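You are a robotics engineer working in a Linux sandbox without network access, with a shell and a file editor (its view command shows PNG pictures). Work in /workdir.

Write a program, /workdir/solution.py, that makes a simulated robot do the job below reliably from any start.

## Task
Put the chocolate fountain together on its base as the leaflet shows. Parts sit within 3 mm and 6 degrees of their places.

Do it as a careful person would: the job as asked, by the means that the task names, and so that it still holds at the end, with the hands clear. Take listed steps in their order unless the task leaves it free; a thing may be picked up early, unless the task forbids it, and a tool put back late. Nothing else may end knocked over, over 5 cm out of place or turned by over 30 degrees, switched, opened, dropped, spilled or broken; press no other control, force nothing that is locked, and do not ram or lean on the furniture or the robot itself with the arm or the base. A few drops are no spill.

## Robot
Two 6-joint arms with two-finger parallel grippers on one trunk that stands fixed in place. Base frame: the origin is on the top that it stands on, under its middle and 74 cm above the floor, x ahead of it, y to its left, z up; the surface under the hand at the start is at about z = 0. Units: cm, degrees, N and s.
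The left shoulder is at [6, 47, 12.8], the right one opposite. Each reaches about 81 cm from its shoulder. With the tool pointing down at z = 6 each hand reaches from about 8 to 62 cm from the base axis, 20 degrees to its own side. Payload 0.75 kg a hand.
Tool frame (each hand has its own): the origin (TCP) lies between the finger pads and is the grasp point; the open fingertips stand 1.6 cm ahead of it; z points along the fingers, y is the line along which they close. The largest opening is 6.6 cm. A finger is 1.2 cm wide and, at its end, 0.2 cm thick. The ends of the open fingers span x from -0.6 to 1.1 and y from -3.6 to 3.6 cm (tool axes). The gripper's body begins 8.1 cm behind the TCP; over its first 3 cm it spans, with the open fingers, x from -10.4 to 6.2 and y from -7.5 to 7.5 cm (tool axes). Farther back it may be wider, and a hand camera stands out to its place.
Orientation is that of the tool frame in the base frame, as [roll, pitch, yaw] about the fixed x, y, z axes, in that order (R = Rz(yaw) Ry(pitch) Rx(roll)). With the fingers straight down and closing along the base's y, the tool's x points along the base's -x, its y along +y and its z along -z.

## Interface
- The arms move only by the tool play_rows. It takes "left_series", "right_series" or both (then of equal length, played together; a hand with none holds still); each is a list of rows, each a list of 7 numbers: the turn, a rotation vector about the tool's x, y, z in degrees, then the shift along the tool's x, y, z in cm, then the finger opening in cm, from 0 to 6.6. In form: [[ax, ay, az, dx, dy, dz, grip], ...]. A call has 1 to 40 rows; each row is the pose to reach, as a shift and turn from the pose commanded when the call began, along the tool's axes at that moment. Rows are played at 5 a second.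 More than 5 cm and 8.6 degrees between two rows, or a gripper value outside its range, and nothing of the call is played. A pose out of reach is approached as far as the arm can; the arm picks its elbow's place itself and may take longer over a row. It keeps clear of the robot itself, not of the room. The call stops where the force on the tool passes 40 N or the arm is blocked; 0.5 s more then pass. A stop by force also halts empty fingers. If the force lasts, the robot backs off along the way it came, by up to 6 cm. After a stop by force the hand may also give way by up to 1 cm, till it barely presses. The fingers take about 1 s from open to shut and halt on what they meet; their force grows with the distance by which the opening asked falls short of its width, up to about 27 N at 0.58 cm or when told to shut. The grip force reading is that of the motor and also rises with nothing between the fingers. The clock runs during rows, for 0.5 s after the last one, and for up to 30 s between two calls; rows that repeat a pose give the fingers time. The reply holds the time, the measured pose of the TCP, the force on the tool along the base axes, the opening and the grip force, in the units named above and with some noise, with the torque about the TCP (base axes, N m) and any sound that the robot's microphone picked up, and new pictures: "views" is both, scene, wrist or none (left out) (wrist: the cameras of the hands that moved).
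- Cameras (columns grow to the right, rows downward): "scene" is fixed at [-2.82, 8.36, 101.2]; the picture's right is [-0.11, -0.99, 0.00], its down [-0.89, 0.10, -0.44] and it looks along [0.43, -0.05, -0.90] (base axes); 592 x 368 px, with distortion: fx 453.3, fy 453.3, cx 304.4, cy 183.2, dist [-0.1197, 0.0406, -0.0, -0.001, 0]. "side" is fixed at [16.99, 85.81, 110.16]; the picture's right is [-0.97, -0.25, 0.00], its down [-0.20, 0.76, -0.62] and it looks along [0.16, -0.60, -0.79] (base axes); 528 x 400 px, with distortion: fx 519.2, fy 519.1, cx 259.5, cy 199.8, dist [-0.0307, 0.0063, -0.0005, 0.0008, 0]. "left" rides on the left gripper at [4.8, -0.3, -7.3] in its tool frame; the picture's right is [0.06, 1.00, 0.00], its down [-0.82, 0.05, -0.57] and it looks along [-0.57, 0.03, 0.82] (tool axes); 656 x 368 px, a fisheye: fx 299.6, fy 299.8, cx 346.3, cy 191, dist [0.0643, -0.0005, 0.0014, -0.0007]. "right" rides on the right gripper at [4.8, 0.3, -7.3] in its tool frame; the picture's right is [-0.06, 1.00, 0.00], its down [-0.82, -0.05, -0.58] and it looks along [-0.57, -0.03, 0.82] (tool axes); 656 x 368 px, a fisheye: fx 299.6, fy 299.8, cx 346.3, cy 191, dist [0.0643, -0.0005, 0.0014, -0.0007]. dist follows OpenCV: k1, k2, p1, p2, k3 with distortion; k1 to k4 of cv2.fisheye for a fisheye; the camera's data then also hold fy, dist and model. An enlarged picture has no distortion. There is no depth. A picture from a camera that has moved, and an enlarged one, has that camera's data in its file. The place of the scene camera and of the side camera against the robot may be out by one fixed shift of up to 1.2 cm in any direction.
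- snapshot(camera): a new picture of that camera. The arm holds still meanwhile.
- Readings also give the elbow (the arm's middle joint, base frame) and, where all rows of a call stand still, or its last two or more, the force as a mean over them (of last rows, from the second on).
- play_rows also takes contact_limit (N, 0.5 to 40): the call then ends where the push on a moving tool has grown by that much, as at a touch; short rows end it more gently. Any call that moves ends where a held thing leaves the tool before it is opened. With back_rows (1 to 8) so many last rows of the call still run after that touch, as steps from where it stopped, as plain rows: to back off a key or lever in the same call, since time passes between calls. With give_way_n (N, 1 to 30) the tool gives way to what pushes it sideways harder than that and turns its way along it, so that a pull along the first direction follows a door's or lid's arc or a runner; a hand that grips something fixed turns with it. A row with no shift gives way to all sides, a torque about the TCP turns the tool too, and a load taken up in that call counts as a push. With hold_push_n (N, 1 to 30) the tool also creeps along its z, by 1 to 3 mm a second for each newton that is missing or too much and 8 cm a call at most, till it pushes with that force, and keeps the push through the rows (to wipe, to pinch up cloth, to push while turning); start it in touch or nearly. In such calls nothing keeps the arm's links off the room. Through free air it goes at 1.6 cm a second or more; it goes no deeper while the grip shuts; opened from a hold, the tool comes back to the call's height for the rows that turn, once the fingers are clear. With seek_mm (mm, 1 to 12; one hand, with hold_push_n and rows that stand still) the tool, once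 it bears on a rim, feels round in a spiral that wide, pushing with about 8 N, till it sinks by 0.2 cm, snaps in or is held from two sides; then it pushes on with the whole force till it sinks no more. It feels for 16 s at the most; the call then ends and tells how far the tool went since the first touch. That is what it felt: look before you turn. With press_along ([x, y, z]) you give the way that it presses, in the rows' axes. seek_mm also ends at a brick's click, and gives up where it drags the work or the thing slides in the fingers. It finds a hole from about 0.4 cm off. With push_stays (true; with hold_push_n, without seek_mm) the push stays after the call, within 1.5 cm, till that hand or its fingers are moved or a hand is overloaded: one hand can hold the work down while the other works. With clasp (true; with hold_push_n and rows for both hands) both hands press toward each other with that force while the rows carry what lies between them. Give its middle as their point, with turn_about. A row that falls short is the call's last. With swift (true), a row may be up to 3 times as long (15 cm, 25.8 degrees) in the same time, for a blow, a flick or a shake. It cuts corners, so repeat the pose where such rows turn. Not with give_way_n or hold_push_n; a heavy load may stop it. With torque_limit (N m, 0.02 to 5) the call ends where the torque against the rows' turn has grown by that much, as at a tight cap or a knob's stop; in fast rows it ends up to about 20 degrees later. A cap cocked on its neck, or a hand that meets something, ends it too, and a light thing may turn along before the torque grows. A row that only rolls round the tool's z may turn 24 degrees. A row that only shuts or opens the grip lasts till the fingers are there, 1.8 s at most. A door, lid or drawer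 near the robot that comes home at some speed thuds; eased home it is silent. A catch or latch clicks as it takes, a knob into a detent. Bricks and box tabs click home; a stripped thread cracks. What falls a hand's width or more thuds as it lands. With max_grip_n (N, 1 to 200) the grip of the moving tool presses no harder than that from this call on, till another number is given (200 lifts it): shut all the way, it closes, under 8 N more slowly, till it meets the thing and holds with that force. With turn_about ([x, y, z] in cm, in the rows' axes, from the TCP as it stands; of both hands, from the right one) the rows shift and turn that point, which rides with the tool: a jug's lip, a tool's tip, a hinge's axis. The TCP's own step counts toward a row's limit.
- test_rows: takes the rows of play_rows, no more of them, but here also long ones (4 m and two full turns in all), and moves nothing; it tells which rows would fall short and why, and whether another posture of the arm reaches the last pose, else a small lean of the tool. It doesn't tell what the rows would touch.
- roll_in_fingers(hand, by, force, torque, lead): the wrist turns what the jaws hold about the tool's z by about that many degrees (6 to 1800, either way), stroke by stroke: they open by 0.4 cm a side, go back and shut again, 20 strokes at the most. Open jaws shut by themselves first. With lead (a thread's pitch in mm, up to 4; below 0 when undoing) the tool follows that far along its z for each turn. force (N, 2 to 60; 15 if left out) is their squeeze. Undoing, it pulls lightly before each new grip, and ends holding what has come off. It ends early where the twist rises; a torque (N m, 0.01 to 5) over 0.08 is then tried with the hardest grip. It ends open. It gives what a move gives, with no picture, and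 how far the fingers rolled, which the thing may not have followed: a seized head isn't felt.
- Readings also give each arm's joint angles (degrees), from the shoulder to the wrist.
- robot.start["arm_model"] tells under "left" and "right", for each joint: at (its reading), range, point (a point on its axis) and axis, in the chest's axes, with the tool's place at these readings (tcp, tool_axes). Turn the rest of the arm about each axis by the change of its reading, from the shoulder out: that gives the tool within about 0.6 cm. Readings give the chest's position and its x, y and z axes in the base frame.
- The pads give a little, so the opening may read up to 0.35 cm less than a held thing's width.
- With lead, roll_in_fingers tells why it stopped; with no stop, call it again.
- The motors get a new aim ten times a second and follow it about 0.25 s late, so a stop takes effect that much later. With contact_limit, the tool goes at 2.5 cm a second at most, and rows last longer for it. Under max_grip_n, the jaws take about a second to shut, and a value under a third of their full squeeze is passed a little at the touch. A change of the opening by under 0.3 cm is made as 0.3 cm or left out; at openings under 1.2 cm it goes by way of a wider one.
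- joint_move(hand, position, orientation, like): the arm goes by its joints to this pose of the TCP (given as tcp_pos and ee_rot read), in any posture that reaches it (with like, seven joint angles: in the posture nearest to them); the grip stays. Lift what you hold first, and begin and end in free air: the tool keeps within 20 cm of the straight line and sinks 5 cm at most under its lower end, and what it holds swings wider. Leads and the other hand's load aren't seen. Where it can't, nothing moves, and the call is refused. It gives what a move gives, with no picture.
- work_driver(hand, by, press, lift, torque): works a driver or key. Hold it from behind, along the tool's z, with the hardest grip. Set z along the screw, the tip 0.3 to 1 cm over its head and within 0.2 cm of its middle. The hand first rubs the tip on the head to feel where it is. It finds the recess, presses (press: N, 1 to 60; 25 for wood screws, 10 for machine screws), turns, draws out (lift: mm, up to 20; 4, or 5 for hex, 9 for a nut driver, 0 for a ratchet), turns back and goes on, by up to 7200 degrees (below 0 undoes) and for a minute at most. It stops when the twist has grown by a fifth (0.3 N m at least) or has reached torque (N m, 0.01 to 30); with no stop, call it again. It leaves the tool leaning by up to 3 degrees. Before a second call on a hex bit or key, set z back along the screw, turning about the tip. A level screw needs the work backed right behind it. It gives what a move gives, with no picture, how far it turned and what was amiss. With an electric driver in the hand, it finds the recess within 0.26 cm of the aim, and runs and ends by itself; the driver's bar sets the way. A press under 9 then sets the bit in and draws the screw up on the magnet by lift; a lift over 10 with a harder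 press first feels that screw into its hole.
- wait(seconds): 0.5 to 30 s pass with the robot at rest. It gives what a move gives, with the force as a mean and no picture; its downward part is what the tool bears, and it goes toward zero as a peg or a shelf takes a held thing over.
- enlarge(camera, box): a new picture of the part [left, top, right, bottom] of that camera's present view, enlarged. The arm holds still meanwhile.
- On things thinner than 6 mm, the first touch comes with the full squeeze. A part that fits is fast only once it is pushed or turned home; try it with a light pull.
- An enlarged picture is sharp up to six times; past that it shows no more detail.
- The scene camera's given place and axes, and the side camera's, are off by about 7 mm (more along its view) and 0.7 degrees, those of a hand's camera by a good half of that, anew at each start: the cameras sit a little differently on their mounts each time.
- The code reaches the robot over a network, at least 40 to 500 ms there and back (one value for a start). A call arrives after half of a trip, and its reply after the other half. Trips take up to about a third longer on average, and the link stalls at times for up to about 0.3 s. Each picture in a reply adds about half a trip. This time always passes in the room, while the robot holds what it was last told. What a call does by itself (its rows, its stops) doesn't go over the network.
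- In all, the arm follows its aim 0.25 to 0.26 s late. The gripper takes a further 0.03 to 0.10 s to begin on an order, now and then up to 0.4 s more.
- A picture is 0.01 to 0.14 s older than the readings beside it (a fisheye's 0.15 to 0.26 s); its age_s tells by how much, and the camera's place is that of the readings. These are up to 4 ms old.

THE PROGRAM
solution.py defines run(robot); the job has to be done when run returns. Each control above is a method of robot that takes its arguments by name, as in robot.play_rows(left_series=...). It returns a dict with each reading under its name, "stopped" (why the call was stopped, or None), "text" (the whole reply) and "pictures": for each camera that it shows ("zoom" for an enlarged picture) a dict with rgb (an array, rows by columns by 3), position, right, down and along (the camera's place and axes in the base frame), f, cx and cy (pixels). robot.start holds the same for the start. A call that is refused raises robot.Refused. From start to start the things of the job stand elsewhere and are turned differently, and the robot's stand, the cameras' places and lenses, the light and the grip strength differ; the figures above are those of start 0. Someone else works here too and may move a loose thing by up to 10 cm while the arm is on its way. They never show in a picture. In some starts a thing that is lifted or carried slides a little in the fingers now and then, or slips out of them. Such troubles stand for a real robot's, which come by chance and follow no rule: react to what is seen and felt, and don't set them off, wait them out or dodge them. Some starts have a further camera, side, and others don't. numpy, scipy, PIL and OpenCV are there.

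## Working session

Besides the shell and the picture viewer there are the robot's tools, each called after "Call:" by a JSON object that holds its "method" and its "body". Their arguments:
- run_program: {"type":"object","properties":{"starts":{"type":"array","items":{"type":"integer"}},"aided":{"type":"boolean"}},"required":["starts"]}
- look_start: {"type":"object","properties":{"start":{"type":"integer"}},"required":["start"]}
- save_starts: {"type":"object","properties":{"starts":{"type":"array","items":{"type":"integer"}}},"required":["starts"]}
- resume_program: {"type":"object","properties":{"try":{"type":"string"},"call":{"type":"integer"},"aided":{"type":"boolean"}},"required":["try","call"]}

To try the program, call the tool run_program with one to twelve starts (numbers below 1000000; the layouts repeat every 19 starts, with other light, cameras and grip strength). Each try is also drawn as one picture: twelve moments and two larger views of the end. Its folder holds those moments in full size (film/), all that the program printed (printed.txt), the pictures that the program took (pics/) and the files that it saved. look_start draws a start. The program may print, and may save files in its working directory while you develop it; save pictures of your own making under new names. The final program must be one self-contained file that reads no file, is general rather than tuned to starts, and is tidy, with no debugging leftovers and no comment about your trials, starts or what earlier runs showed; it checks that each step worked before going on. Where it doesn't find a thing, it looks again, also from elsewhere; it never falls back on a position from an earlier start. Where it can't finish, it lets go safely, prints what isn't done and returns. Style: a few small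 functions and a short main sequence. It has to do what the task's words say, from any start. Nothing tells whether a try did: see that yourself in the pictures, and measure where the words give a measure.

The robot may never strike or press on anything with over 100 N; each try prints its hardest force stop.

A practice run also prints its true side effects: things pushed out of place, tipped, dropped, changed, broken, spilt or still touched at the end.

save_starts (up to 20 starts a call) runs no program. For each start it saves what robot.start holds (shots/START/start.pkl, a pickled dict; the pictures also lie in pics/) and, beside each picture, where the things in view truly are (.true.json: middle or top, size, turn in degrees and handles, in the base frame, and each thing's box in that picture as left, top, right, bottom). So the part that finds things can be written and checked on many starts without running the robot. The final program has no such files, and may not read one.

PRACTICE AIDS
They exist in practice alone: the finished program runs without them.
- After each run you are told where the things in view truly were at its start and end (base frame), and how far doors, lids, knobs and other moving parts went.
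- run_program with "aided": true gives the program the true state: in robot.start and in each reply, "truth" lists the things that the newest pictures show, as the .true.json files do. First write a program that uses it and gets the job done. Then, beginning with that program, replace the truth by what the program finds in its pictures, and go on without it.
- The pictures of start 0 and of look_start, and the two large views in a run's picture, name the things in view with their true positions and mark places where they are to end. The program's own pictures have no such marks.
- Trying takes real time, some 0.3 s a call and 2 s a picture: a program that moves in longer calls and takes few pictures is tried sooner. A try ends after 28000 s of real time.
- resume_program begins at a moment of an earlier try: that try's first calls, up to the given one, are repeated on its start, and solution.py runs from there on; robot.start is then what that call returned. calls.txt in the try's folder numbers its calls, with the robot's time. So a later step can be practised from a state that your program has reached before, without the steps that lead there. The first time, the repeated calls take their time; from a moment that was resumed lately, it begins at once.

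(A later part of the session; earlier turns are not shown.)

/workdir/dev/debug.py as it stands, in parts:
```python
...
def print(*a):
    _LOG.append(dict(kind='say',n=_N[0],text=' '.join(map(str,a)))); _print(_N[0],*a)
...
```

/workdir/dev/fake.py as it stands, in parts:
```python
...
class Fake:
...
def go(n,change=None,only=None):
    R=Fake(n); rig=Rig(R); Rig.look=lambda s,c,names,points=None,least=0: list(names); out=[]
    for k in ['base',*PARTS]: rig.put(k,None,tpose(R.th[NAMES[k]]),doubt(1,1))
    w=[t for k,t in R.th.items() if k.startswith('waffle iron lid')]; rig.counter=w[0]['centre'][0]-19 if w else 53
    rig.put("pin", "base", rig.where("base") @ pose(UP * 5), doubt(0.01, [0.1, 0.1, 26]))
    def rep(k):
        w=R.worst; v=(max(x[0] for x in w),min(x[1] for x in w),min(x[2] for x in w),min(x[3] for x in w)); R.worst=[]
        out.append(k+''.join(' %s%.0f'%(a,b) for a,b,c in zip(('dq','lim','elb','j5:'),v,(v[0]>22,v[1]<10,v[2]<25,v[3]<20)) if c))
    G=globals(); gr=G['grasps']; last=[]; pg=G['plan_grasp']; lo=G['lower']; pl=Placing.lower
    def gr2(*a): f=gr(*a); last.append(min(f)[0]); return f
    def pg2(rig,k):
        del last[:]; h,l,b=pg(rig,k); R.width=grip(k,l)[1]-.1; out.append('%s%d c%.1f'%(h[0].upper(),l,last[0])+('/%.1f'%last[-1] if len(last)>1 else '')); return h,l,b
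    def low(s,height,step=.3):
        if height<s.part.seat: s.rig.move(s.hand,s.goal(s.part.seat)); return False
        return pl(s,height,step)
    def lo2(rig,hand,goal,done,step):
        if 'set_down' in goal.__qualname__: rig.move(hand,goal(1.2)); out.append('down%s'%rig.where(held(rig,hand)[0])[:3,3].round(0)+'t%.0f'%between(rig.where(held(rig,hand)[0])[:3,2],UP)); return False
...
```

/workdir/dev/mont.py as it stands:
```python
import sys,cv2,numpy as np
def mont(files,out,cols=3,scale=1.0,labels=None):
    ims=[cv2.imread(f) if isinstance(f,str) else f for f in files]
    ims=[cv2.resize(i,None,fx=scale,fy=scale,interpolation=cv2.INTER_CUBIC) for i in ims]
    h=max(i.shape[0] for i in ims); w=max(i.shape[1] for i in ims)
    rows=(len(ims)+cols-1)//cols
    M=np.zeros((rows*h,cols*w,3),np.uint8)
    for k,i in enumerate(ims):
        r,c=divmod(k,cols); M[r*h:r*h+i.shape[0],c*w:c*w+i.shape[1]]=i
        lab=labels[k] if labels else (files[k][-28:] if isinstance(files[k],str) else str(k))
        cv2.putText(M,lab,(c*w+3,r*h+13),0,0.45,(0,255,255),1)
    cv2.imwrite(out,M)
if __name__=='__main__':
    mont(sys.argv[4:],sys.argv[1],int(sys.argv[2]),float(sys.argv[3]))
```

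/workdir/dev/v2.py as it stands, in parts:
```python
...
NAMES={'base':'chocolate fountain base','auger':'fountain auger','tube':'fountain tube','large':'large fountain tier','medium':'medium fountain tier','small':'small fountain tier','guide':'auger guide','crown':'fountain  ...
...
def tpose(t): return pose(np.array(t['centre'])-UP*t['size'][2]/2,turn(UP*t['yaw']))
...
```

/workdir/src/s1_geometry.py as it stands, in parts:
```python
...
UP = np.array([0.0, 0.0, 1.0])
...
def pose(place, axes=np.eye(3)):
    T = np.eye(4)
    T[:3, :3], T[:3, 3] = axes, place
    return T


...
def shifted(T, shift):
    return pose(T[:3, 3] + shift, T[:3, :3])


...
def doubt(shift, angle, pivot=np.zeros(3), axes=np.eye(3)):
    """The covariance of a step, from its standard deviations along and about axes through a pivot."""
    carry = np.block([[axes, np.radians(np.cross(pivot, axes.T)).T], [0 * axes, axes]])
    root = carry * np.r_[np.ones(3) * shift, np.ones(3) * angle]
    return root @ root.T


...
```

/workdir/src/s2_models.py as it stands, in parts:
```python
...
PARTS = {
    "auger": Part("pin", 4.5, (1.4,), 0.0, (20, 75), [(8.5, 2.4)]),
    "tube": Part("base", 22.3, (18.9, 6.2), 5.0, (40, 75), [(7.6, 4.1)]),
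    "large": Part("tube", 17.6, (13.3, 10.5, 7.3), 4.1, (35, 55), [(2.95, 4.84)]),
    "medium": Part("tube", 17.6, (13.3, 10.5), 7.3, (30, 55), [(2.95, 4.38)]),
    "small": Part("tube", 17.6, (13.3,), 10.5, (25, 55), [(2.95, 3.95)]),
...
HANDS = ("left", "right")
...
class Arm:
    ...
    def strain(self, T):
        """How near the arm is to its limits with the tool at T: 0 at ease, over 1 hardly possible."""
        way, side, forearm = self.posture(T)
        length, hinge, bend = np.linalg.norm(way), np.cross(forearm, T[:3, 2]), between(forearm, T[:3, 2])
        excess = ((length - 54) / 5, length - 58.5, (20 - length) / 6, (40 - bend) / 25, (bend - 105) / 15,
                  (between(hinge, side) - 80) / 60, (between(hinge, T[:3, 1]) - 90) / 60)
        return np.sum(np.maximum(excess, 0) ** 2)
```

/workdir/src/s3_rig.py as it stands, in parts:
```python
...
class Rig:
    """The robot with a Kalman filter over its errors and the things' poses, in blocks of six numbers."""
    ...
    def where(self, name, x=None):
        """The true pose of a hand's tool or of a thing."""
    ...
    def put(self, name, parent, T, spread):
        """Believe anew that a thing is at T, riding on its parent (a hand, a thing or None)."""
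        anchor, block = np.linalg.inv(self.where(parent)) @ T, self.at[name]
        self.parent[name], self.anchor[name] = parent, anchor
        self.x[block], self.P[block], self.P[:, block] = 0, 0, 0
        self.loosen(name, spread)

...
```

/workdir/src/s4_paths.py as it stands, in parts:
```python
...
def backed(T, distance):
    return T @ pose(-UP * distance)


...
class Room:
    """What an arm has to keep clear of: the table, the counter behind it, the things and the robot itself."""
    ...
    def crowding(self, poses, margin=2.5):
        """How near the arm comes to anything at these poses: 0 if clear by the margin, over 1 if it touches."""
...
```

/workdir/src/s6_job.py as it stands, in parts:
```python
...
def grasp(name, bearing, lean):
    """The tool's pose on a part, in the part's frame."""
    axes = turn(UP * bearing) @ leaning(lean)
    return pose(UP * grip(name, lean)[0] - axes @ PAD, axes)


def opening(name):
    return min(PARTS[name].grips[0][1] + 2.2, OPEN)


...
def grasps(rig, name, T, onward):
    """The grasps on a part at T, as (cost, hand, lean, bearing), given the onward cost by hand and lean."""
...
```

```bash
cd /workdir; cat src/s3_rig.py src/s4_paths.py
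```

```text
# ---------------------------------------------------------------- the robot and what it knows

class Trouble(Exception):
    """A step did not work."""


class Rig:
    """The robot with a Kalman filter over its errors and the things' poses, in blocks of six numbers."""
    JOINTS = np.diag(np.array([1.2, 0.5, 0.7, 2.5, 2.0, 3.0]) ** 2)
    PLAY = np.diag(np.array([0.08, 0.1, 0.1, 0.25, 0.25, 0.25]) ** 2)
    FRICTION = np.array([0.15, 0.77, 0.34, 0.13, 0.13, 0.13])  # how far a moving joint trails its command

    def __init__(self, robot):
        self.robot, self.now = robot, dict(robot.start)
        self.arms = {hand: Arm(robot.start, hand) for hand in HANDS}
        self.grip = dict.fromkeys(HANDS, OPEN)
        self.lead = {hand: np.zeros(6) for hand in HANDS}  # each joint's command less its reading
        self.mounts = {hand: np.linalg.inv(self.read(hand)) for hand in HANDS}
        spreads = dict.fromkeys(SHAPES, np.zeros((6, 6)))
        for camera in robot.start["pictures"]:
            spreads[camera + " camera"] = doubt(0.33, 0.3) if camera in HANDS else doubt(0.8, 0.6)
        for hand in HANDS:
            spreads[hand], spreads[hand + " play"] = self.JOINTS, self.PLAY
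        self.at = {name: slice(6 * i, 6 * i + 6) for i, name in enumerate(spreads)}
        self.x, self.P = np.zeros(6 * len(spreads)), block_diag(*spreads.values())
        self.parent, self.anchor = {}, {}
        self.fast = set(HANDS)  # what can't shift on its parent
        self.fixed = [camera for camera in ("scene", "side") if camera in robot.start["pictures"]]
        self.counter = np.inf  # where the counter behind the table begins
        self.lost = np.array([32.0, 0, 0])  # where a missing thing was last
        self.failed = []  # the tool's poses in grasps that did not work

    def call(self, name, **arguments):
        try:
            reply = getattr(self.robot, name)(**arguments)
        except self.robot.Refused as refusal:
            raise Trouble(f"the robot refused ({refusal})")
        self.now.update(reply)
        return reply

    def read(self, hand):
        axes = Rotation.from_euler("xyz", self.now[hand + "_ee_rot"], degrees=True).as_matrix()
        return pose(self.now[hand + "_tcp_pos"], axes)

    def joints(self, hand, x):
        """An arm's joint angles as read, and their errors."""
        angles = np.array(self.now[hand + "_joint angles"])[self.arms[hand].used]
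        return angles, x[self.at[hand]] + x[self.at[hand + " play"]]

    def gap(self, hand):
        return self.now[hand + "_finger_gap"]

    # -- beliefs

    def where(self, name, x=None):
        """The true pose of a hand's tool or of a thing."""
        x = self.x if x is None else x
        if name in HANDS:
            (angles, errors), arm = self.joints(name, x), self.arms[name]
            return arm.reach(angles + errors)[0] @ np.linalg.inv(arm.reach(angles)[0]) @ self.read(name)
        if name is None:
            return np.eye(4)
        return self.where(self.parent[name], x) @ nudged(self.anchor[name], x[self.at[name]])

    def frame(self, camera, x=None):
        """From true places to those in the camera's pictures."""
        x = self.x if x is None else x
        place = self.robot.start["pictures"][camera]["position"]
        place = apply(self.mounts[camera], place) if camera in HANDS else place
        error = np.linalg.inv(nudged(pose(place), x[self.at[camera + " camera"]]) @ pose(-place))
        return self.read(camera) @ error @ np.linalg.inv(self.where(camera, x)) if camera in HANDS else error

    def put(self, name, parent, T, spread):
        """Believe anew that a thing is at T, riding on its parent (a hand, a thing or None)."""
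        anchor, block = np.linalg.inv(self.where(parent)) @ T, self.at[name]
        self.parent[name], self.anchor[name] = parent, anchor
        self.x[block], self.P[block], self.P[:, block] = 0, 0, 0
        self.loosen(name, spread)

    def loosen(self, name, spread):
        """Allow that a thing has moved on its parent by the spread, which is given in base axes."""
        axes = np.kron(np.eye(2), self.where(self.parent[name])[:3, :3])
        self.P[self.at[name], self.at[name]] += axes.T @ spread @ axes

    def forget(self, name):
        self.lost = self.where(name)[:3, 3]
        del self.parent[name]

    def holder(self, name):
        return self.parent.get(name) if self.parent.get(name) in HANDS else None

    def solids(self, but=()):
        """The shape and true pose of each thing that is known, and of the fingers."""
        shapes = {**{name: SHAPES[name] for name in self.parent}, **{hand: fingers(self.gap(hand)) for hand in HANDS}}
        return {name: (shape, self.where(name)) for name, shape in shapes.items() if name not in but}

    def expect(self, camera, name):
        """Where a thing should be in the camera's pictures, and how that follows the filter's numbers."""
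        T = self.frame(camera) @ self.where(name)
        used, H = [camera + " camera", camera, name], np.zeros((6, len(self.x)))
        while self.parent.get(used[-1]):
            used.append(self.parent[used[-1]])
        for block in {self.at[n].start for n in used + [f"{n} play" for n in used] if n in self.at}:
            for i in range(block, block + 6):
                x = self.x + 0.01 * (np.arange(len(self.x)) == i)
                H[:, i] = offset(self.frame(camera, x) @ self.where(name, x), T) / 0.01
        return T, H

    def jolt(self, name):
        """How far a thing may have been shifted unnoticed, as a covariance."""
        T, parent = self.where(name), self.parent[name]
        screw = np.kron(np.eye(2), T[:3, :3]) @ SCREW * 0.4 * (name == "auger")
        spin = doubt(0, [0, 0, {"pin": 26, "auger": 15}.get(name, 0)], axes=T[:3, :3]) + np.outer(screw, screw)
        if parent in HANDS:
            tool = self.where(parent)
            return spin + doubt([0.7, 0.3, 0.7], [3, 8, 3], apply(tool, PAD) - T[:3, 3], tool[:3, :3])
        if parent is None:
            return spin + doubt([1.2, 1.2, 0.3 * (name != "base")], [4 * (name != "base")] * 2 + [0])
        return spin + doubt([0.15, 0.15, 0.8], [4, 4, 0]) * (name != "pin")

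    def see(self, camera, picture, name, least=0.0):
        """Fit a thing in a picture and, if it is there or only jolted (with the least score), learn from that."""
        T, H = self.expect(camera, name)
        frame = self.frame(camera)
        solids = {n: (shape, frame @ S) for n, (shape, S) in self.solids().items()}
        shape, others = solids.pop(name)[0], list(solids.values())
        ray = apply(T, shape.corners.mean(0)) - picture["position"]
        noise = doubt(0.015, [0.25, 0.25, 1.0], axes=T[:3, :3]) + block_diag(np.outer(ray, ray) * 0.006 ** 2, np.zeros((3, 3)))
        spread = H @ self.P @ H.T + noise
        found = recognise(picture, shape, T, spread, others)
        fits = evidence(found) > 1.2 and found.score > least and surprise(found.T, T, spread) < 30
        if name not in self.fast and not (fits and found.score > 0.68):
            moved = recognise(picture, shape, T, spread + self.jolt(name), others)
            better = evidence(moved) > evidence(found) + 1 and moved.score > found.score + 0.05
            if evidence(moved) > 2.3 and moved.score > least and (better or not fits):
                self.loosen(name, self.jolt(name))
                found, fits, spread = moved, True, H @ self.P @ H.T + noise
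        if fits:
            self.learn(H, spread, offset(found.T, T), found.information)
        return fits

    def learn(self, H, spread, step, information):
        gain = self.P @ H.T
        self.x += gain @ np.linalg.solve(spread, step)
        self.P -= gain @ np.linalg.solve(np.eye(6) + information @ spread, information) @ gain.T
        self.P = (self.P + self.P.T) / 2
        for name in self.parent:
            self.anchor[name], self.x[self.at[name]] = nudged(self.anchor[name], self.x[self.at[name]]), 0

    # -- pictures

    def picture(self, camera, points, margin=0.0):
        """An enlarged picture of these true places, or None if they are out of view."""
        points = np.vstack([points + way for way in np.r_[np.eye(3), -np.eye(3)] * margin])
        wide, frame = self.robot.start["pictures"][camera], self.frame(camera)
        if camera in HANDS:
            frame = np.linalg.inv(self.read(camera) @ self.mounts[camera]) @ frame
        size = np.array(wide["rgb"].shape[1::-1])
        pixels = project(wide, apply(frame, points))
        low, high = np.clip(pixels.min(0), 0, size), np.clip(pixels.max(0), 0, size)
        if (high - low).min() < 3:
            return None
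        half = np.maximum(high - low, size / 6) / 2
        box = np.r_[np.maximum((low + high) / 2 - half, 0), np.minimum((low + high) / 2 + half, size)]
        return self.call("enlarge", camera=camera, box=box.round().astype(int).tolist())["pictures"]["zoom"]

    def look(self, camera, names, points=None, least=0.0):
        """Look at the points, or else at the first of the things; tells which of the things are there."""
        H = self.expect(camera, names[0])[1]
        margin = 0.8 + 2.5 * np.sqrt(np.diag(H @ self.P @ H.T)[:3].mean())
        points = apply(self.where(names[0]), SHAPES[names[0]].corners) if points is None else points
        picture = self.picture(camera, points, margin)
        return [name for name in names if picture is not None and self.see(camera, picture, name, least)]

    # -- moves

    def play(self, hand, steps, **options):
        """Play steps of the tool, in its own axes; tells why they were stopped, if so."""
        before = self.joints(hand, self.x)[0]
        rows = [[*map(float, step[3:]), *map(float, step[:3]), self.grip[hand]] for step in steps]
        reply = self.call("play_rows", **{hand + "_series": rows}, **options)
        stopped = reply["stopped"] or "out of reach" * ("out of reach" in reply["text"])
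        moved = self.joints(hand, self.x)[0] - before
        sliding = 0.7 * np.minimum(abs(moved) / 0.3, 1)
        self.lead[hand] = (1 - sliding) * (self.lead[hand] - moved) + sliding * np.sign(moved) * self.FRICTION
        if stopped or options or abs(moved).max() > 8:
            self.lead[hand] = self.FRICTION * np.clip(moved / 2, -1, 1) * (not stopped)
        kept, block = np.exp(-0.01 - abs(moved) / 15), self.at[hand + " play"]
        self.x[block] *= kept
        self.P[block] *= kept[:, None]
        self.P[:, block] *= kept
        self.P[block, block] += self.PLAY * (1 - kept ** 2)
        if stopped and "left the tool" in stopped:
            raise Trouble("it slipped out of the fingers")
        return stopped

    def move(self, hand, goal, speed=3.0, relax=False):
        """Take the tool straight to a true pose, at about speed cm a row; relax drops any push it had."""
        arm, (angles, errors) = self.arms[hand], self.joints(hand, self.x)
        joints = angles + errors
        start = arm.reach(joints)[0]
        aim = start @ np.linalg.inv(self.where(hand)) @ goal
        for T in along(start, aim, 1 + int(abs(offset(aim, start)).max() / 8)):
            joints = arm.solve(T, joints)
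        way, lead = joints - errors - angles, self.lead[hand] * (not relax)
        extra = np.clip(way / 0.15, -1, 1) * np.maximum(self.FRICTION - np.sign(way) * lead, 0) + lead - self.lead[hand]
        end = arm.reach(angles + way + extra)[0] @ np.linalg.inv(arm.reach(joints)[0]) @ aim
        step = offset(np.linalg.inv(arm.reach(angles)[0]) @ end, np.eye(4))
        count = int(np.clip(np.ceil(max(np.linalg.norm(step[:3]) / speed, np.linalg.norm(step[3:]) / 5)), 1, 39))
        u = np.r_[1:count + 1, count] / count
        self.lead[hand] = self.lead[hand] + way + extra
        before = self.read(hand)
        if self.play(hand, np.outer(u - 0.04 * np.sin(2 * np.pi * u), step)):
            back = offset(np.linalg.inv(self.read(hand)) @ before, np.eye(4))
            self.play(hand, np.outer(np.arange(1, 6) / 5, back / max(1, *abs(back[:3]) / 4, *abs(back[3:]) / 15)))
            raise Trouble("the arm met something or came to its limit")

    def settle(self, hand, goal, near=0.08, tries=5):
        """Correct the tool's pose till it is near the goal, since the arm trails its command."""
        for _ in range(tries):
            miss = offset(goal, self.where(hand))
            if np.linalg.norm(miss[:3]) < near and np.linalg.norm(miss[3:]) < 0.8:
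                break
            self.move(hand, goal, speed=1.0)

    def set_grip(self, hand, opening):
        self.grip[hand] = opening
        self.play(hand, np.zeros((2, 6)))


# ---------------------------------------------------------------- ways through the room

BOARD = 1.0  # the height of the parts board's top


def other(hand):
    return HANDS[hand == "left"]


def held(rig, hand):
    return [name for name, parent in rig.parent.items() if parent == hand]


def fountain(rig):
    return [name for name, parent in rig.parent.items() if "base" in (name, parent)]


def backed(T, distance):
    return T @ pose(-UP * distance)


def hand_balls(opening):
    """Balls (x, y, z, radius) that fill a hand, in the tool frame."""
    on_finger = HAND_BALLS[:, 2:3] > -7
    return HAND_BALLS + on_finger * np.sign(HAND_BALLS) * [0, (opening - OPEN) / 2, 0, 0]


class Room:
    """What an arm has to keep clear of: the table, the counter behind it, the things and the robot itself."""

    def __init__(self, rig, hand, but=(), opening=None, others=None):
        self.arm, self.balls = rig.arms[hand], hand_balls(opening or rig.gap(hand))
        for name in set(held(rig, hand)) - set(but):
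            corners = apply(np.linalg.inv(rig.where(hand)) @ rig.where(name), SHAPES[name].corners)
            self.balls = np.r_[self.balls, np.c_[corners, np.zeros(len(corners))]]
        things = [name for name, parent in rig.parent.items() if parent != hand and name not in but]
        self.drums = [(np.linalg.inv(rig.where(n)), *SHAPES[n].corners.max(0)[[0, 2]]) for n in things]
        self.drums += [(np.eye(4), 7.0, 100.0)] + [(pose(arm.shoulder * [-1, -1, 0]), 8.0, 20.0) for arm in rig.arms.values()]
        self.counter = rig.counter
        others = [rig.where(other(hand))] if others is None else others
        self.others = self.filled(rig.arms[other(hand)], HAND_BALLS, others)

    @staticmethod
    def filled(arm, balls, poses):
        return np.vstack([np.zeros((0, 4))] + [np.r_[np.c_[apply(T, balls[:, :3]), balls[:, 3]], arm.links(T)] for T in poses])

    def crowding(self, poses, margin=2.5):
        """How near the arm comes to anything at these poses: 0 if clear by the margin, over 1 if it touches."""
        balls = self.filled(self.arm, self.balls, poses)
        points, sizes = balls[:, :3], balls[:, 3]
        above = points[:, 2] - sizes - BOARD
        gaps = [np.where(sizes > 1, above * margin, above + 0.7 * margin),
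                self.counter - points[:, 0] + 0.5 * np.maximum(points[:, 2] - 16, 0) - sizes,
                (cdist(points, self.others[:, :3]) - self.others[:, 3] - margin).min(1, initial=99) - sizes]
        for back, radius, height in self.drums:
            x, y, z = apply(back, points).T
            outside = np.array([np.hypot(x, y) - radius, np.maximum(z - height, -z)])
            gaps.append(np.linalg.norm(np.maximum(outside, 0), axis=0) + np.minimum(outside.max(0), 0) - sizes)
        return np.sum(np.maximum(1 - np.min(gaps, 1) / margin, 0) ** 2)


def raised(arm, T, height):
    """T lifted to this height, and drawn in as far as the arm needs to reach that."""
    if height <= T[2, 3]:
        return T
    T = shifted(T, UP * (height - T[2, 3]))
    way = arm.posture(T)[0]
    return shifted(T, -unit(way * [1, 1, 0]) * 1.2 * max(np.linalg.norm(way) - 57.5, 0))


def travel(rig, hand, goal, speed=3.0):
    """Go to a pose by the lowest way that is clear."""
    room, arm, start = Room(rig, hand), rig.arms[hand], rig.where(hand)

    def legs(route):
        return [(a, b) for a, b in zip([start, *route], route) if abs(offset(b, a)).max() > 0.3]

    def cost(route):
        poses = [T for a, b in legs(route) for T in along(a, b, 1 + int(abs(offset(b, a)).max() / 3))] or [goal]
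        detour = sum(np.linalg.norm(offset(b, a)[:3]) for a, b in legs(route)) + 3 * max(T[2, 3] for T in poses)
        return 4 * room.crowding(poses, 3.0) + max(map(arm.strain, poses)) + 0.005 * detour

    routes = [[raised(arm, start, low), raised(arm, goal, high), goal] for low in range(0, 43, 3) for high in {0, low}]
    for _, stop in legs(min(routes, key=cost)):
        rig.move(hand, stop, speed)


def park(rig, hand):
    """Take a hand out of the way and out of the cameras' view."""
    side = np.sign(rig.arms[hand].shoulder[1])
    goal = pose(rig.arms[hand].shoulder + [20, 10 * side, 15], turn(UP * 27 * side) @ leaning(0))
    if abs(offset(goal, rig.where(hand))).max() > 5:
        travel(rig, hand, goal, 3.8)


def watch(rig, hand, focus, bearing, lean=28, distance=27, others=None):
    """Bring a hand's camera to a free view of the focus, looking along the bearing if it can."""
    room, solids = Room(rig, hand, others=others), list(rig.solids(but=(*HANDS, *fountain(rig))).values())
    eye = apply(rig.mounts[hand], rig.robot.start["pictures"][hand]["position"])

    def viewpoint(change):
        axes = turn(UP * (bearing + change[0])) @ leaning(lean + change[1])
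        return pose(focus - axes @ (eye + (distance + change[2]) * (turn([0, -24, 0]) @ UP)), axes)

    def cost(change):
        T = viewpoint(change)
        blocked = hidden(focus + rings([(2.5, -1), (2.5, 1)], 4), apply(T, eye), solids).mean()
        return 4 * room.crowding([T], 4.0) + 2 * rig.arms[hand].strain(T) + 3 * blocked + np.abs(change) @ [0.008, 0.02, 0.04]

    travel(rig, hand, viewpoint(min(product(range(-180, 180, 15), (-10, 0, 10), (0, 4, 8, 13)), key=cost)), 3.8)
```

```bash
cd /workdir; cat src/s5_search.py; cat dev/debug.py
```

```text
# ---------------------------------------------------------------- finding things

SPOTS = np.array(list(product((12, 32, 52), range(-50, 51, 20), [0.0])))  # the middles of the table's patches
# From the most to the least striking thing: the tilts at which it can rest, the usual one first.
TILTS = {"base": (0,), "large": (0, 180), "medium": (0, 180), "small": (0, 180), "tube": (0, 180, 6, 93),
         "crown": (0, 180, 18, 70), "auger": (0, 90), "guide": (0, 180, 28, 90)}


def resting(name, tilts):
    """Poses in which a thing rests on the board, with its middle over the origin."""
    poses = []
    for tilt in tilts:
        for yaw in range(0, 360, 360 if tilt % 180 == 0 else 45 if tilt < 45 else 15):
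            axes = turn(UP * yaw) @ turn([0, tilt, 0])
            corners = SHAPES[name].corners @ axes.T
            poses.append(pose(UP * BOARD - [*corners.mean(0)[:2], corners[:, 2].min()], axes))
    return poses


def rest_doubt(name, T):
    """How far from a resting pose a thing may be: it can stand on the board's edge or beside it."""
    if name == "base":
        return doubt([1, 1, 0.1], [0.2, 0.2, 0.01])
    radius, _, height = SHAPES[name].corners.max(0)
    tilt, middle = min(20 / radius, 50 / height), T[:3, :3] @ UP * height / 2
    return doubt([1, 1, 0.5], tilt, middle) + doubt(0, [0, 0, 60 * (name == "auger")], axes=T[:3, :3])


def vacant(rig, name, T):
    """Whether a thing at T would be clear of the things that are known."""
    middle = apply(T, SHAPES[name].corners.mean(0))
    for shape, S in rig.solids(but=HANDS).values():
        x, y, z = apply(np.linalg.inv(S), middle)
        if np.hypot(x, y) < shape.corners[:, 0].max() + 0.5 and -1 < z < shape.corners[:, 2].max() + 8:
            return False
    return True


def best_match(rig, name, camera, views, poses, slack):
    """The fit and the resting pose that match best in any view; each view is a spot and its picture."""
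    shape, frame, found = SHAPES[name], rig.frame(camera), []
    others = [(shape, frame @ S) for shape, S in rig.solids().values()]
    for spot, picture in views:
        count = int(np.ceil(8 * slack / np.linalg.norm(spot - picture["position"])))
        cells = np.array(list(product(*[(np.arange(count) * 2 + 1) / count - 1] * 2, [0]))) * slack + spot
        trials = [frame @ shifted(T, cell) for T in poses for cell in cells]
        grid = max(slack / 30, 0.12)
        found += [(*peak, picture) for peak in peaks(picture, shape, trials, frame[:3, :2].T, slack / count, grid)]
    found = [f for f in sorted(found, key=lambda f: -f[0])[:200] if vacant(rig, name, np.linalg.inv(frame) @ f[1])]
    fits = [(fit(picture, shape, T, T, rest_doubt(name, T), others), np.linalg.inv(frame) @ T) for _, T, picture in found[:12]]
    return max(fits, key=lambda f: evidence(f[0]), default=(Fit(None, None, 0, 0), None))


def find(rig, name, camera, views):
    """Seek a thing in the views, then make sure of it and of how it rests in a closer picture."""
    for tilts in dict.fromkeys([TILTS[name][:2], TILTS[name]]):
        found, T = best_match(rig, name, camera, views, resting(name, tilts), 10.5)
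        if found.score < 0.4:
            continue
        corners = apply(np.linalg.inv(rig.frame(camera)) @ found.T, SHAPES[name].corners)
        spot, picture = corners.mean(0) * [1, 1, 0], rig.picture(camera, corners, 2.5)
        found, T = best_match(rig, name, camera, [(spot, picture)], resting(name, TILTS[name]), 2.5)
        if found.score > 0.52:
            rig.put(name, None, T, rest_doubt(name, T))
            if rig.see(camera, picture, name):
                return True
            rig.forget(name)
    return False


def search(rig, cameras, spots):
    """Seek the missing things with these cameras, on the table's patches round the spots."""
    for camera in cameras:
        missing = [name for name in TILTS if name not in rig.parent]
        if missing:
            views = [(spot, rig.picture(camera, spot + rings([(14, 0), (14, 10)], 4, np.pi / 4), 3)) for spot in spots]
            for name in missing:
                find(rig, name, camera, [view for view in views if view[1]])


def seek_on_fountain(rig, name):
    """Seek a lost part on the fountain's axis, on its seat or caught at a gate."""
    part, onto = PARTS[name], rig.where(PARTS[name].onto)
    hand, focus = HANDS[int(onto[1, 3] < 0)], apply(onto, UP * (part.seat + 2))
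    watch(rig, hand, focus, heading(focus - rig.arms[hand].shoulder))
    for height in (part.seat, *part.gates):
        rig.put(name, "base", onto @ pose(UP * height), doubt([0.1, 0.1, 0.3], [3, 3, 60 * (name == "auger")]))
        if rig.look(hand, [name], least=0.52):
            return
    rig.forget(name)


def seek(rig, name):
    """Seek what is missing from afar; if the part or the base still is, go closer with the hands' cameras."""
    spots = sorted(SPOTS, key=lambda spot: np.linalg.norm(spot - rig.lost))
    search(rig, rig.fixed, spots)
    if name not in rig.parent and "pin" in rig.parent:
        seek_on_fountain(rig, name)
    for spot in spots:
        if {"base", name} <= set(rig.parent):
            return
        hand = HANDS[int(spot[1] < 0)]
        with suppress(Trouble):
            park(rig, other(hand))
            watch(rig, hand, spot, heading(spot - rig.arms[hand].shoulder), 0, 38)
            search(rig, [hand], [spot])
    raise Trouble("it can't be found")


# ================================================================ development log
import pickle as _pk, time as _tm, traceback as _tb, inspect as _in
_NAMES={'base':'chocolate fountain base','auger':'fountain auger','tube':'fountain tube','large':'large fountain tier','medium':'medium fountain tier','small':'small fountain tier','guide':'auger guide','crown':'fountain crown'}
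_LOG=[]; _TRUTH={}; _RIG=[]; _N=[0]; _PICS=[]
def _stack():
    f=_in.currentframe().f_back; out=[]
    while f is not None:
        n=f.f_code.co_name
        if n=='run' and out: break
        if not n.startswith(('_','<')) and n not in('call','play'): out.append(n)
        f=f.f_back
    return '/'.join(out[::-1])
def _state(rig):
    return {n:rig.where(n) for n in list(rig.parent)+list(HANDS)}
_call=Rig.call
def _call2(self,name,**kw):
    if not _RIG: _RIG.append(self)
    if _N[0]>2500: raise RuntimeError('too many calls')
    r=_call(self,name,**kw); _N[0]+=1
    for t in r.get('truth') or []: _TRUTH[t['name']]=t
    e={k:v for k,v in self.now.items() if k not in('pictures','arm_model','truth')}
    e.update(kind='call',n=_N[0],call=name,args=kw,stack=_stack(),truth=r.get('truth'),state=_state(self),parent=dict(self.parent),cpu=_tm.process_time(),lead={h:v.copy() for h,v in self.lead.items()},x=self.x.copy())
    for k,p in (r.get('pictures') or {}).items(): _keep(p); e['pic']=p['_id']
    _LOG.append(e); return r
Rig.call=_call2
def _keep(p):
    if '_id' not in p:
        p['_id']=len(_PICS); q={k:v for k,v in p.items() if isinstance(k,str) and k not in('rgb','gradients','half')}; q['jpg']=cv2.imencode('.jpg',p['rgb'][...,::-1],[1,97,cv2.IMWRITE_JPEG_SAMPLING_FACTOR,cv2.IMWRITE_JPEG_SAMPLING_FACTOR_444])[1]; _PICS.append(q)
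_see=Rig.see; _locate=recognise; _LAST=[]; _DEPTH=[0]
def recognise(picture,shape,T,spread,others=()):
    _DEPTH[0]+=1; f=_locate(picture,shape,T,spread,others); _DEPTH[0]-=1
    if not _DEPTH[0]: _LAST.append((T,spread,tuple(f)))
    return f
def _see2(self,camera,picture,name,*a,**k):
    _keep(picture); fr=self.frame(camera); solids={n:fr@S for n,S in _state(self).items()}; del _LAST[:]
    lo=[]; self.loosen=lambda *a: (lo.append(1),Rig.loosen(self,*a))
    ok=_see(self,camera,picture,name,*a,**k); del self.loosen; u=_LAST[-1 if lo else 0]
    _LOG.append(dict(kind='see',n=_N[0],camera=camera,name=name,pic=picture['_id'],T=u[0],spread=u[1],fit=u[2],ok=ok,jolted=bool(lo),scores=[l[2][2] for l in _LAST],solids=solids,gaps={h:self.gap(h) for h in HANDS},stack=_stack(),state=_state(self),x=self.x.copy(),sd=np.sqrt(np.abs(np.diag(self.P)))))
    return ok
Rig.see=_see2
_bm=best_match
def best_match(rig,name,camera,views,poses,*a,**k):
    f,T=_bm(rig,name,camera,views,poses,*a,**k)
    _LOG.append(dict(kind='match',n=_N[0],camera=camera,name=name,views=[(v[0],v[1]['_id']) for v in views],poses=len(poses),fit=tuple(f),T=T,frame=rig.frame(camera),state=_state(rig)))
    return f,T
_print=print
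def print(*a):
    _LOG.append(dict(kind='say',n=_N[0],text=' '.join(map(str,a)))); _print(_N[0],*a)
_run=run
def run(robot):
    for t in robot.start.get('truth') or []: _TRUTH[t['name']]=t
    try: _run(robot)
    except Exception: print(_tb.format_exc()[-700:])
    finally:
        _pk.dump(dict(start={k:v for k,v in robot.start.items() if k!='pictures'},cams={c:{k:v for k,v in p.items() if k!='rgb'} for c,p in robot.start['pictures'].items()},log=_LOG,pics=_PICS,at=_RIG[0].at if _RIG else None),open('log.pkl','wb'))
        print('calls',_N[0],'pics',len(_PICS),'cpu',round(_tm.process_time()),'clock',_RIG[0].now['clock'] if _RIG else 0)
```

```bash
cd /workdir; cat src/s6_job.py
```

```text
# ---------------------------------------------------------------- choosing a grasp

BEARINGS = range(0, 360, 15)


def grip(name, lean):
    return PARTS[name].grips[abs(lean) > 120]


def grasp(name, bearing, lean):
    """The tool's pose on a part, in the part's frame."""
    axes = turn(UP * bearing) @ leaning(lean)
    return pose(UP * grip(name, lean)[0] - axes @ PAD, axes)


def opening(name):
    return min(PARTS[name].grips[0][1] + 2.2, OPEN)


def on_axis(rig, name):
    """A part's pose on the thing that it goes onto."""
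    return np.linalg.inv(rig.where(PARTS[name].onto)) @ rig.where(name)


def threaded(rig, name):
    x, y, z = on_axis(rig, name)[:3, 3]
    return bool(np.hypot(x, y) < 1.0 and z < PARTS[name].over - 1)


def seated(rig, name):
    T = on_axis(rig, name)
    return threaded(rig, name) and abs(T[2, 3] - PARTS[name].seat) < 0.3 and between(T[:3, 2], UP) < 6


def reaching_cost(rig, room, G):
    """How hard it is to get the tool to G and away again; poses like those that have failed count as hard."""
    poses = [G, backed(G, 5), backed(G, 10), shifted(G, UP * 8)]
    failed = sum(3 * np.exp(-surprise(G, F, doubt(4, 25))) for F in rig.failed)
    return sum(map(room.arm.strain, poses)) / 2 + 3 * room.crowding(poses) + 2 * G[2, 1] ** 2 + failed


def placing_cost(rig, room, name, hold):
    poses = [rig.where(PARTS[name].onto) @ pose(UP * height) @ hold for height in (PARTS[name].over, PARTS[name].seat)]
    return sum(map(room.arm.strain, poses)) + 2 * room.crowding([*poses, backed(poses[1], 7)])


def placing_costs(rig, name):
    """The cost of putting a part on the fountain, by hand and lean."""
    rooms = {hand: Room(rig, hand, [name, *fountain(rig)], others=[]) for hand in HANDS}
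    low, high = PARTS[name].leans
    return {(hand, lean): 0.01 * lean + min(placing_cost(rig, room, name, grasp(name, b, lean)) for b in BEARINGS)
            for hand, room in rooms.items() for lean in range(low, high + 1, 5)}


def grasps(rig, name, T, onward):
    """The grasps on a part at T, as (cost, hand, lean, bearing), given the onward cost by hand and lean."""
    but = [name] + fountain(rig) * threaded(rig, name)
    rooms = {hand: Room(rig, hand, but, opening(name), others=[]) for hand in HANDS}
    level, found = 0.55 if abs(T[2, 2]) > 0.7 else 0.14, []
    for (hand, lean), bearing in product(onward, BEARINGS):
        G = T @ grasp(name, bearing, lean)
        if G[2, 2] < -0.2 and abs(G[2, 1]) < level:
            found.append((onward[hand, lean] + reaching_cost(rig, rooms[hand], G), hand, lean, bearing))
    return found or [(np.inf, "left", 0, 0)]


def rests(rig, name):
    """Poses on the board in which a part could be set down, each with the cost of going on from there."""
    tilts = [tilt for tilt in TILTS[name] if 60 < tilt < 100 or tilt == 0 and name != "auger"]
    spots = [rig.where("base")[:3, 3] * [1, 1, 0] + [-3, y, 0] for y in (-31, -25, -19, 19, 25, 31)]
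    poses, onward = [shifted(T, spot) for T in resting(name, tilts)[::3] for spot in spots], placing_costs(rig, name)
    return [(min(grasps(rig, name, T, onward))[0], T) for T in poses]


def plan_grasp(rig, name):
    """The hand, lean and bearing that are easiest, if need be by way of setting the part down and taking it anew."""
    T = rig.where(name)
    plans = grasps(rig, name, T, placing_costs(rig, name))
    if min(plans)[0] > 3.5:
        widest, onward = 60 + 60 * len(PARTS[name].grips), {}
        for cost, rest in sorted(rests(rig, name), key=lambda rest: rest[0])[:16]:
            choices = dict.fromkeys(product(HANDS, range(-widest, widest, 10)), cost + 1.5)
            for total, hand, lean, _ in grasps(rig, name, rest, choices):
                onward[hand, lean] = min(total, onward.get((hand, lean), np.inf))
        plans += grasps(rig, name, T, onward)
    if min(plans)[0] > 12:
        raise Trouble("no hand can get at it")
    return min(plans)[1:]


# ---------------------------------------------------------------- picking up and setting down

def confirm(rig, hand, name):
    """Look at a part with a hand's camera, a second time more widely."""
    if not rig.look(hand, [name]):
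        rig.loosen(name, 4 * rig.jolt(name))
        if not rig.look(hand, [name]):
            raise Trouble("it is not where it should be")


def approach(rig, hand, name, hold):
    """Bring the open fingers round a part, looking on the way; tells whether it stayed as planned for."""
    planned = rig.where(name)
    park(rig, other(hand))
    rig.grip[hand] = opening(name)
    travel(rig, hand, backed(planned @ hold, 10))
    for distance in (7.5, 4, 0.8):
        confirm(rig, hand, name)
        if surprise(rig.where(name), planned, doubt(1.8, 15)) > 1:
            return False
        rig.move(hand, backed(rig.where(name) @ hold, distance), speed=1.2)
    rig.settle(hand, rig.where(name) @ hold, near=0.12, tries=8)
    return True


def pick(rig, name):
    """Take a part and lift it a little."""
    for _ in range(5):
        hand, lean, bearing = plan_grasp(rig, name)
        rig.failed.append(rig.where(name) @ grasp(name, bearing, lean))
        if approach(rig, hand, name, grasp(name, bearing, lean)):
            break
        rig.failed.pop()
    else:
        raise Trouble("it does not stay where it is")
    rig.set_grip(hand, 0.0)
    if not -0.45 < rig.gap(hand) - grip(name, lean)[1] < 0.15:
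        raise Trouble("the fingers did not close on it properly")
    rig.failed.pop()
    rig.put(name, hand, rig.where(name), np.zeros((6, 6)))
    rig.loosen(name, 0.06 * rig.jolt(name))
    if not threaded(rig, name):
        rig.move(hand, shifted(rig.where(hand), UP * 3), speed=0.6, relax=True)
    confirm(rig, hand, name)


def lower(rig, hand, goal, done, step):
    """Go down in steps, each to goal(step), till done() or till something bears the load; tells whether done."""
    behind = 0.0
    while not done():
        before = rig.where(hand)[2, 3]
        rig.move(hand, goal(step), speed=step)
        behind = max(0.9 * behind + step - (before - rig.where(hand)[2, 3]), 0.0)
        if behind > 0.45 + 0.6 * step:
            return False
    return True


def release(rig, hand, name, parent):
    rig.move(hand, rig.where(hand), relax=True)
    rig.put(name, parent, rig.where(name), doubt(0.2, 2.0))
    rig.set_grip(hand, opening(name))
    rig.move(hand, backed(rig.where(hand), 9), speed=1.5)


def set_down(rig, name):
    """Put a held part on the board, where and how it can be taken well."""
    hand = rig.holder(name)
    park(rig, other(hand))
    room, now = Room(rig, hand, opening=opening(name)), rig.where(hand)
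    hold = np.linalg.inv(rig.where(name)) @ now
    goals = [(cost, T @ spun(angle) @ hold) for cost, T in rests(rig, name) for angle in BEARINGS]
    _, goal = min(((cost + reaching_cost(rig, room, G) + 0.003 * swing(G, now), G) for cost, G in goals if G[2, 2] < 0),
                  key=lambda option: option[0], default=(0, now))
    rig.failed.append(goal)
    travel(rig, hand, shifted(goal, UP * 2), speed=2.0)
    rig.settle(hand, shifted(goal, UP * 1.2), near=0.2)
    lower(rig, hand, lambda down: shifted(goal, UP * (rig.where(hand)[2, 3] - goal[2, 3] - down)),
          lambda: rig.where(hand)[2, 3] < goal[2, 3] - 1.5, 0.3)
    rig.failed.pop()
    release(rig, hand, name, None)


# ---------------------------------------------------------------- putting on

class Placing:
    """A held part on its way down the fountain's axis."""

    def __init__(self, rig, name):
        hand = rig.holder(name)
        self.rig, self.hand, self.name, self.part = rig, hand, name, PARTS[name]
        room, onto = Room(rig, hand, fountain(rig) + [name], others=[]), rig.where(self.part.onto)

        def cost(angle):
            hold = spun(angle) @ self.hold()
            return placing_cost(rig, room, name, hold) + swing(onto @ hold, rig.where(hand)) * (0.05 if threaded(rig, name) else 0.002)

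        self.angle = min(range(0, 360, 90) if name == "auger" else BEARINGS, key=cost)
        lean = np.degrees(np.arctan2(-self.hold()[2, 0], -self.hold()[2, 2]))
        self.possible = cost(self.angle) < 6 and self.part.leans[0] - 10 < lean < self.part.leans[1] + 12

    def hold(self):
        return np.linalg.inv(self.rig.where(self.name)) @ self.rig.where(self.hand)

    def height(self):
        return on_axis(self.rig, self.name)[2, 3]

    def goal(self, height):
        """The tool's pose that has the part on the axis at this height."""
        return self.rig.where(self.part.onto) @ pose(UP * height) @ spun(self.angle) @ self.hold()

    def look(self):
        """Look with both hands' cameras; tells how far that changed the belief about the part's foot."""
        rig, before = self.rig, on_axis(self.rig, self.name)
        rig.loosen(self.name, 0.01 * rig.jolt(self.name))
        points = apply(rig.where(self.name), rings([(max(SHAPES[self.name].corners[:, 0].max(), 3.0), z) for z in (-2, 4)]))
        names = list(dict.fromkeys([self.name, self.part.onto, "base"]))
        seen = rig.look(other(self.hand), names, points) + rig.look(self.hand, names, points)
        if self.name not in seen:
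            confirm(rig, self.hand, self.name)
        if not set(seen) - {self.name}:
            check_base(rig, other(self.hand))
        return np.linalg.norm(offset(on_axis(rig, self.name), before)[:3])

    def line_up(self, height):
        for _ in range(3):
            self.rig.settle(self.hand, self.goal(height), near=0.12, tries=3)
            if self.look() < 0.12:
                break

    def lower(self, height, step=0.3):
        return lower(self.rig, self.hand, lambda down: self.goal(self.height() - down), lambda: self.height() < height, step)

    def feel(self):
        """Let the part feel its way past the edge that it bears on."""
        self.rig.move(self.hand, self.rig.where(self.hand), relax=True)
        down = -self.rig.where(self.hand)[2, :3]
        self.rig.play(self.hand, np.zeros((2, 6)), hold_push_n=5, seek_mm=4, press_along=down.tolist())

    def pass_gate(self, gate):
        for _ in range(3):
            if self.height() < gate - 0.4:
                return
            self.lower(gate + 1.5, step=0.7)
            if self.height() > gate - 0.2:
                self.line_up(gate + 0.6)
            if not self.lower(gate - 0.5):
                self.feel()
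            self.look()
        if self.height() > gate - 0.4:
            raise Trouble("it does not go on")

    def seat(self):
        for _ in range(3):
            self.lower(self.part.seat + 0.8, step=0.6)
            self.lower(self.part.seat - 1)
            self.look()
            if self.height() < self.part.seat + 0.25:
                return
            self.feel()
        raise Trouble("it does not go home")


def check_base(rig, *cameras):
    """Make sure where the base stands, since it may have been moved."""
    if not any(rig.look(camera, ["base"]) for camera in (*cameras, *rig.fixed)):
        rig.loosen("base", doubt([5, 5, 0], 0))
        any(rig.look(camera, ["base"]) for camera in rig.fixed)
        raise Trouble("the base is not where it was")


def place(rig, name):
    """Put a held part on the fountain, with the other hand's camera watching."""
    part, hand, placing = PARTS[name], rig.holder(name), Placing(rig, name)
    if not threaded(rig, name):
        travel(rig, hand, placing.goal(part.over), speed=2.0)
        rig.loosen(name, 0.06 * rig.jolt(name))
    check_base(rig, hand)
    focus = apply(rig.where(part.onto), UP * ((part.gates[0] + part.gates[-1]) / 2 + 0.5))
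    watch(rig, other(hand), focus, heading(-rig.where(hand)[:3, 2]), others=[rig.where(hand), placing.goal(part.seat)])
    if not threaded(rig, name):
        placing.look()
        placing.line_up(part.over)
    for gate in part.gates:
        placing.pass_gate(gate)
    placing.seat()
    release(rig, hand, name, "base")
    if name not in rig.look(other(hand), [name, part.onto]) + rig.look(hand, [name, part.onto]):
        rig.forget(name)
        raise Trouble("it is not to be seen on its seat")


# ---------------------------------------------------------------- the job

def calibrate(rig):
    """Learn the arms' errors from views of the base, how its square pin is turned and where the counter begins."""
    rig.put("pin", "base", rig.where("base") @ pose(UP * 5), doubt(0.01, [0.1, 0.1, 26]))
    behind, scores = np.arange(10, 23, 0.3), []

    def match_ledge(camera):
        picture, frame = rig.call("snapshot", camera=camera)["pictures"][camera], rig.frame(camera)
        places = [rig.where("base")[:3, 3] + [x, 0, -BOARD] for x in behind]
        scores.append([scan(picture, LEDGE, frame @ pose(place), np.zeros((1, 3)), 0.6)[0] for place in places])

    rig.counter = rig.where("base")[0, 3] + 13
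    for hand in HANDS:
        focus = apply(rig.where("base"), UP * 6)
        outward = heading(focus - rig.arms[hand].shoulder)
        for bearing, lean in ((1.65, 25), (0.35, 25), (1, 12)):
            watch(rig, hand, focus, outward * bearing, lean)
            rig.look(hand, ["base"])
            match_ledge(hand)
        rig.look(hand, ["base", "pin"], focus + rings([(2.5, -1), (2.5, 0.5)]))
        park(rig, hand)
    match_ledge("scene")
    rig.counter = rig.where("base")[0, 3] + behind[np.argmax(np.sum(scores, 0))]


def take_stock(rig, name):
    """With the hands out of the way, check where the loose things are, and seek those that are not there."""
    for hand in HANDS:
        park(rig, hand)
    for thing in [thing for thing, parent in rig.parent.items() if parent is None]:
        rig.loosen(thing, 0.003 * rig.jolt(thing))
        if thing == "base":
            check_base(rig)
        elif not any(rig.look(camera, [thing]) for camera in rig.fixed):
            rig.forget(thing)
    seek(rig, name)
    if "pin" not in rig.parent:
        calibrate(rig)


def recover(rig, name, keep):
    """After a trouble, keep the part if that is wanted and it is still held well, else leave the hands empty."""
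    hand = rig.holder(name)
    if hand and rig.gap(hand) > 0.4:
        if threaded(rig, name):
            rig.move(hand, shifted(rig.where(hand), UP * (PARTS[name].over - on_axis(rig, name)[2, 3])), 0.6, relax=True)
        if not (keep and rig.look(hand, [name])):
            set_down(rig, name)
        return
    if hand:
        rig.forget(name)
    for hand in HANDS:
        if rig.grip[hand] == 0:
            rig.set_grip(hand, opening(name))
            rig.move(hand, backed(rig.where(hand), 7), speed=1.5, relax=True)


def advance(rig, name):
    """Take the next steps with a part: find and take it, then put it on, or set it down for a better grasp."""
    if not rig.holder(name):
        take_stock(rig, name)
        if seated(rig, name):
            return
        pick(rig, name)
    if Placing(rig, name).possible:
        place(rig, name)
    else:
        set_down(rig, name)


def mount(rig, name):
    """Get one part onto its seat, starting over after a trouble; tells whether it is there."""
    for attempt in range(1, 13):
        try:
            advance(rig, name)
            if seated(rig, name):
                rig.fast.add(name)
                return True
        except Trouble as trouble:
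            print(f"Trouble with the {name}: {trouble}.")
            with suppress(Trouble):
                recover(rig, name, keep=attempt % 3)
    return False


def run(robot):
    rig = Rig(robot)
    for hand in HANDS:
        rig.see(hand, dict(robot.start["pictures"][hand]), hand)
    left = list(PARTS)
    while left and mount(rig, left[0]):
        left.pop(0)
    for hand in HANDS:
        with suppress(Trouble):
            park(rig, hand)
    print("Not put on: " + ", ".join(left) if left else "The fountain is assembled.")
```

```bash
cd /workdir/dev; sed -i 's/G=globals(); gr=/G=advance.__globals__; gr=/' fake.py; time python3 fake.py 9 10 11 12
```

```text
9 384 |aug L20 c0.2 |tub R60 c1.8 |lar L35 c0.4 |med R45 c0.9 |sma R45 c0.8 |gui L30 c0.3 |cro L30 c0.3
10 308 |aug L20 c0.2 |tub R65 c1.1 |lar L35 c0.5 |med R45 c1.0 |sma R45 c0.9 |gui NO HAND CAN GET AT IT
11 399 |aug L20 c0.2 |tub L45 c0.6 |lar L35 c1.4 |med R40 c0.5 |sma R40 c0.5 |gui L45 c1.7 |cro R40 c0.4
12 388 |aug L20 c0.2 |tub L40 c0.4 |lar L35 c0.4 |med L50 c1.1 |sma R55 c1.7 |gui L30 c0.3 |cro L25 c0.2
14.958294153213501
real	1m1.795s
user	1m1.235s
sys	0m0.106s
```

```bash
cd /workdir/dev; cat > t1.py <<'E'
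from fake import *
n=int(sys.argv[1]); name=sys.argv[2]
R=Fake(n); rig=Rig(R)
for k in ['base',*PARTS]: rig.put(k,None,tpose(R.th[NAMES[k]]),doubt(1,1)); print(k,rig.where(k)[:3,3].round(1))
for k,t in R.th.items():
    if k not in NAMES.values(): print(k,t['centre'],t['size'])
w=[t for k,t in R.th.items() if k.startswith('waffle iron lid')]; rig.counter=w[0]['centre'][0]-19 if w else 53
print(rig.counter)
rig.put("pin", "base", rig.where("base") @ pose(UP * 5), doubt(0.01, [0.1, 0.1, 26]))
for k in PARTS:
    if k==name: break
    rig.put(k,'base',rig.where(PARTS[k].onto)@pose(UP*PARTS[k].seat),doubt(.1,.1))
T=rig.where(name)
on=dict.fromkeys(product(HANDS,range(-70,71,10)),0)
g=sorted(grasps(rig,name,T,on))
for c,h,l,b in g[:12]:
    G=T@grasp(name,b,l); room=Room(rig,h,[name],opening(name),others=[])
    print(round(c,2),h,l,b,[round(room.arm.strain(P),2) for P in [G, backed(G, 5), backed(G, 10), shifted(G, UP * 8)]],[round(room.crowding([P]),2) for P in [G, backed(G, 5), backed(G, 10), shifted(G, UP * 8)]])
E
python3 t1.py 10 guide; python3 mont.py /workdir/view/c5_a.png 2 1.3 /workdir/shots/10/pics/*scene.png /workdir/shots/10/pics/*side.png; ls /workdir/shots/10/pics
```

```text
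base [37.5  7.7  1.1]
auger [42.6 22.7  1. ]
tube [ 44.  -13.4   1. ]
large [28.  38.8  1. ]
medium [ 29.6 -22.9   1. ]
small [ 41.5 -27.    1. ]
guide [50.7  8.5  0.5]
crown [21.7 -6.6  0.5]
blue parts board [36.5, 7.7, 1.2] [78.0, 26.0, 2.3]
fountain leaflet [64.6, 23.5, 28.6] [37.0, 19.3, 26.5]
000_left.json
000_left.png
000_left.true.json
000_right.json
000_right.png
000_right.true.json
000_scene.json
000_scene.png
000_scene.true.json
000_side.json
000_side.png
000_side.true.jsonTraceback (most recent call last):
  File "/workdir/dev/t1.py", line 6, in <module>
    if k not in NAMES.values(): print(k,t['centre'],t['size'])
                                                    ~^^^^^^^^
KeyError: 'size'
```

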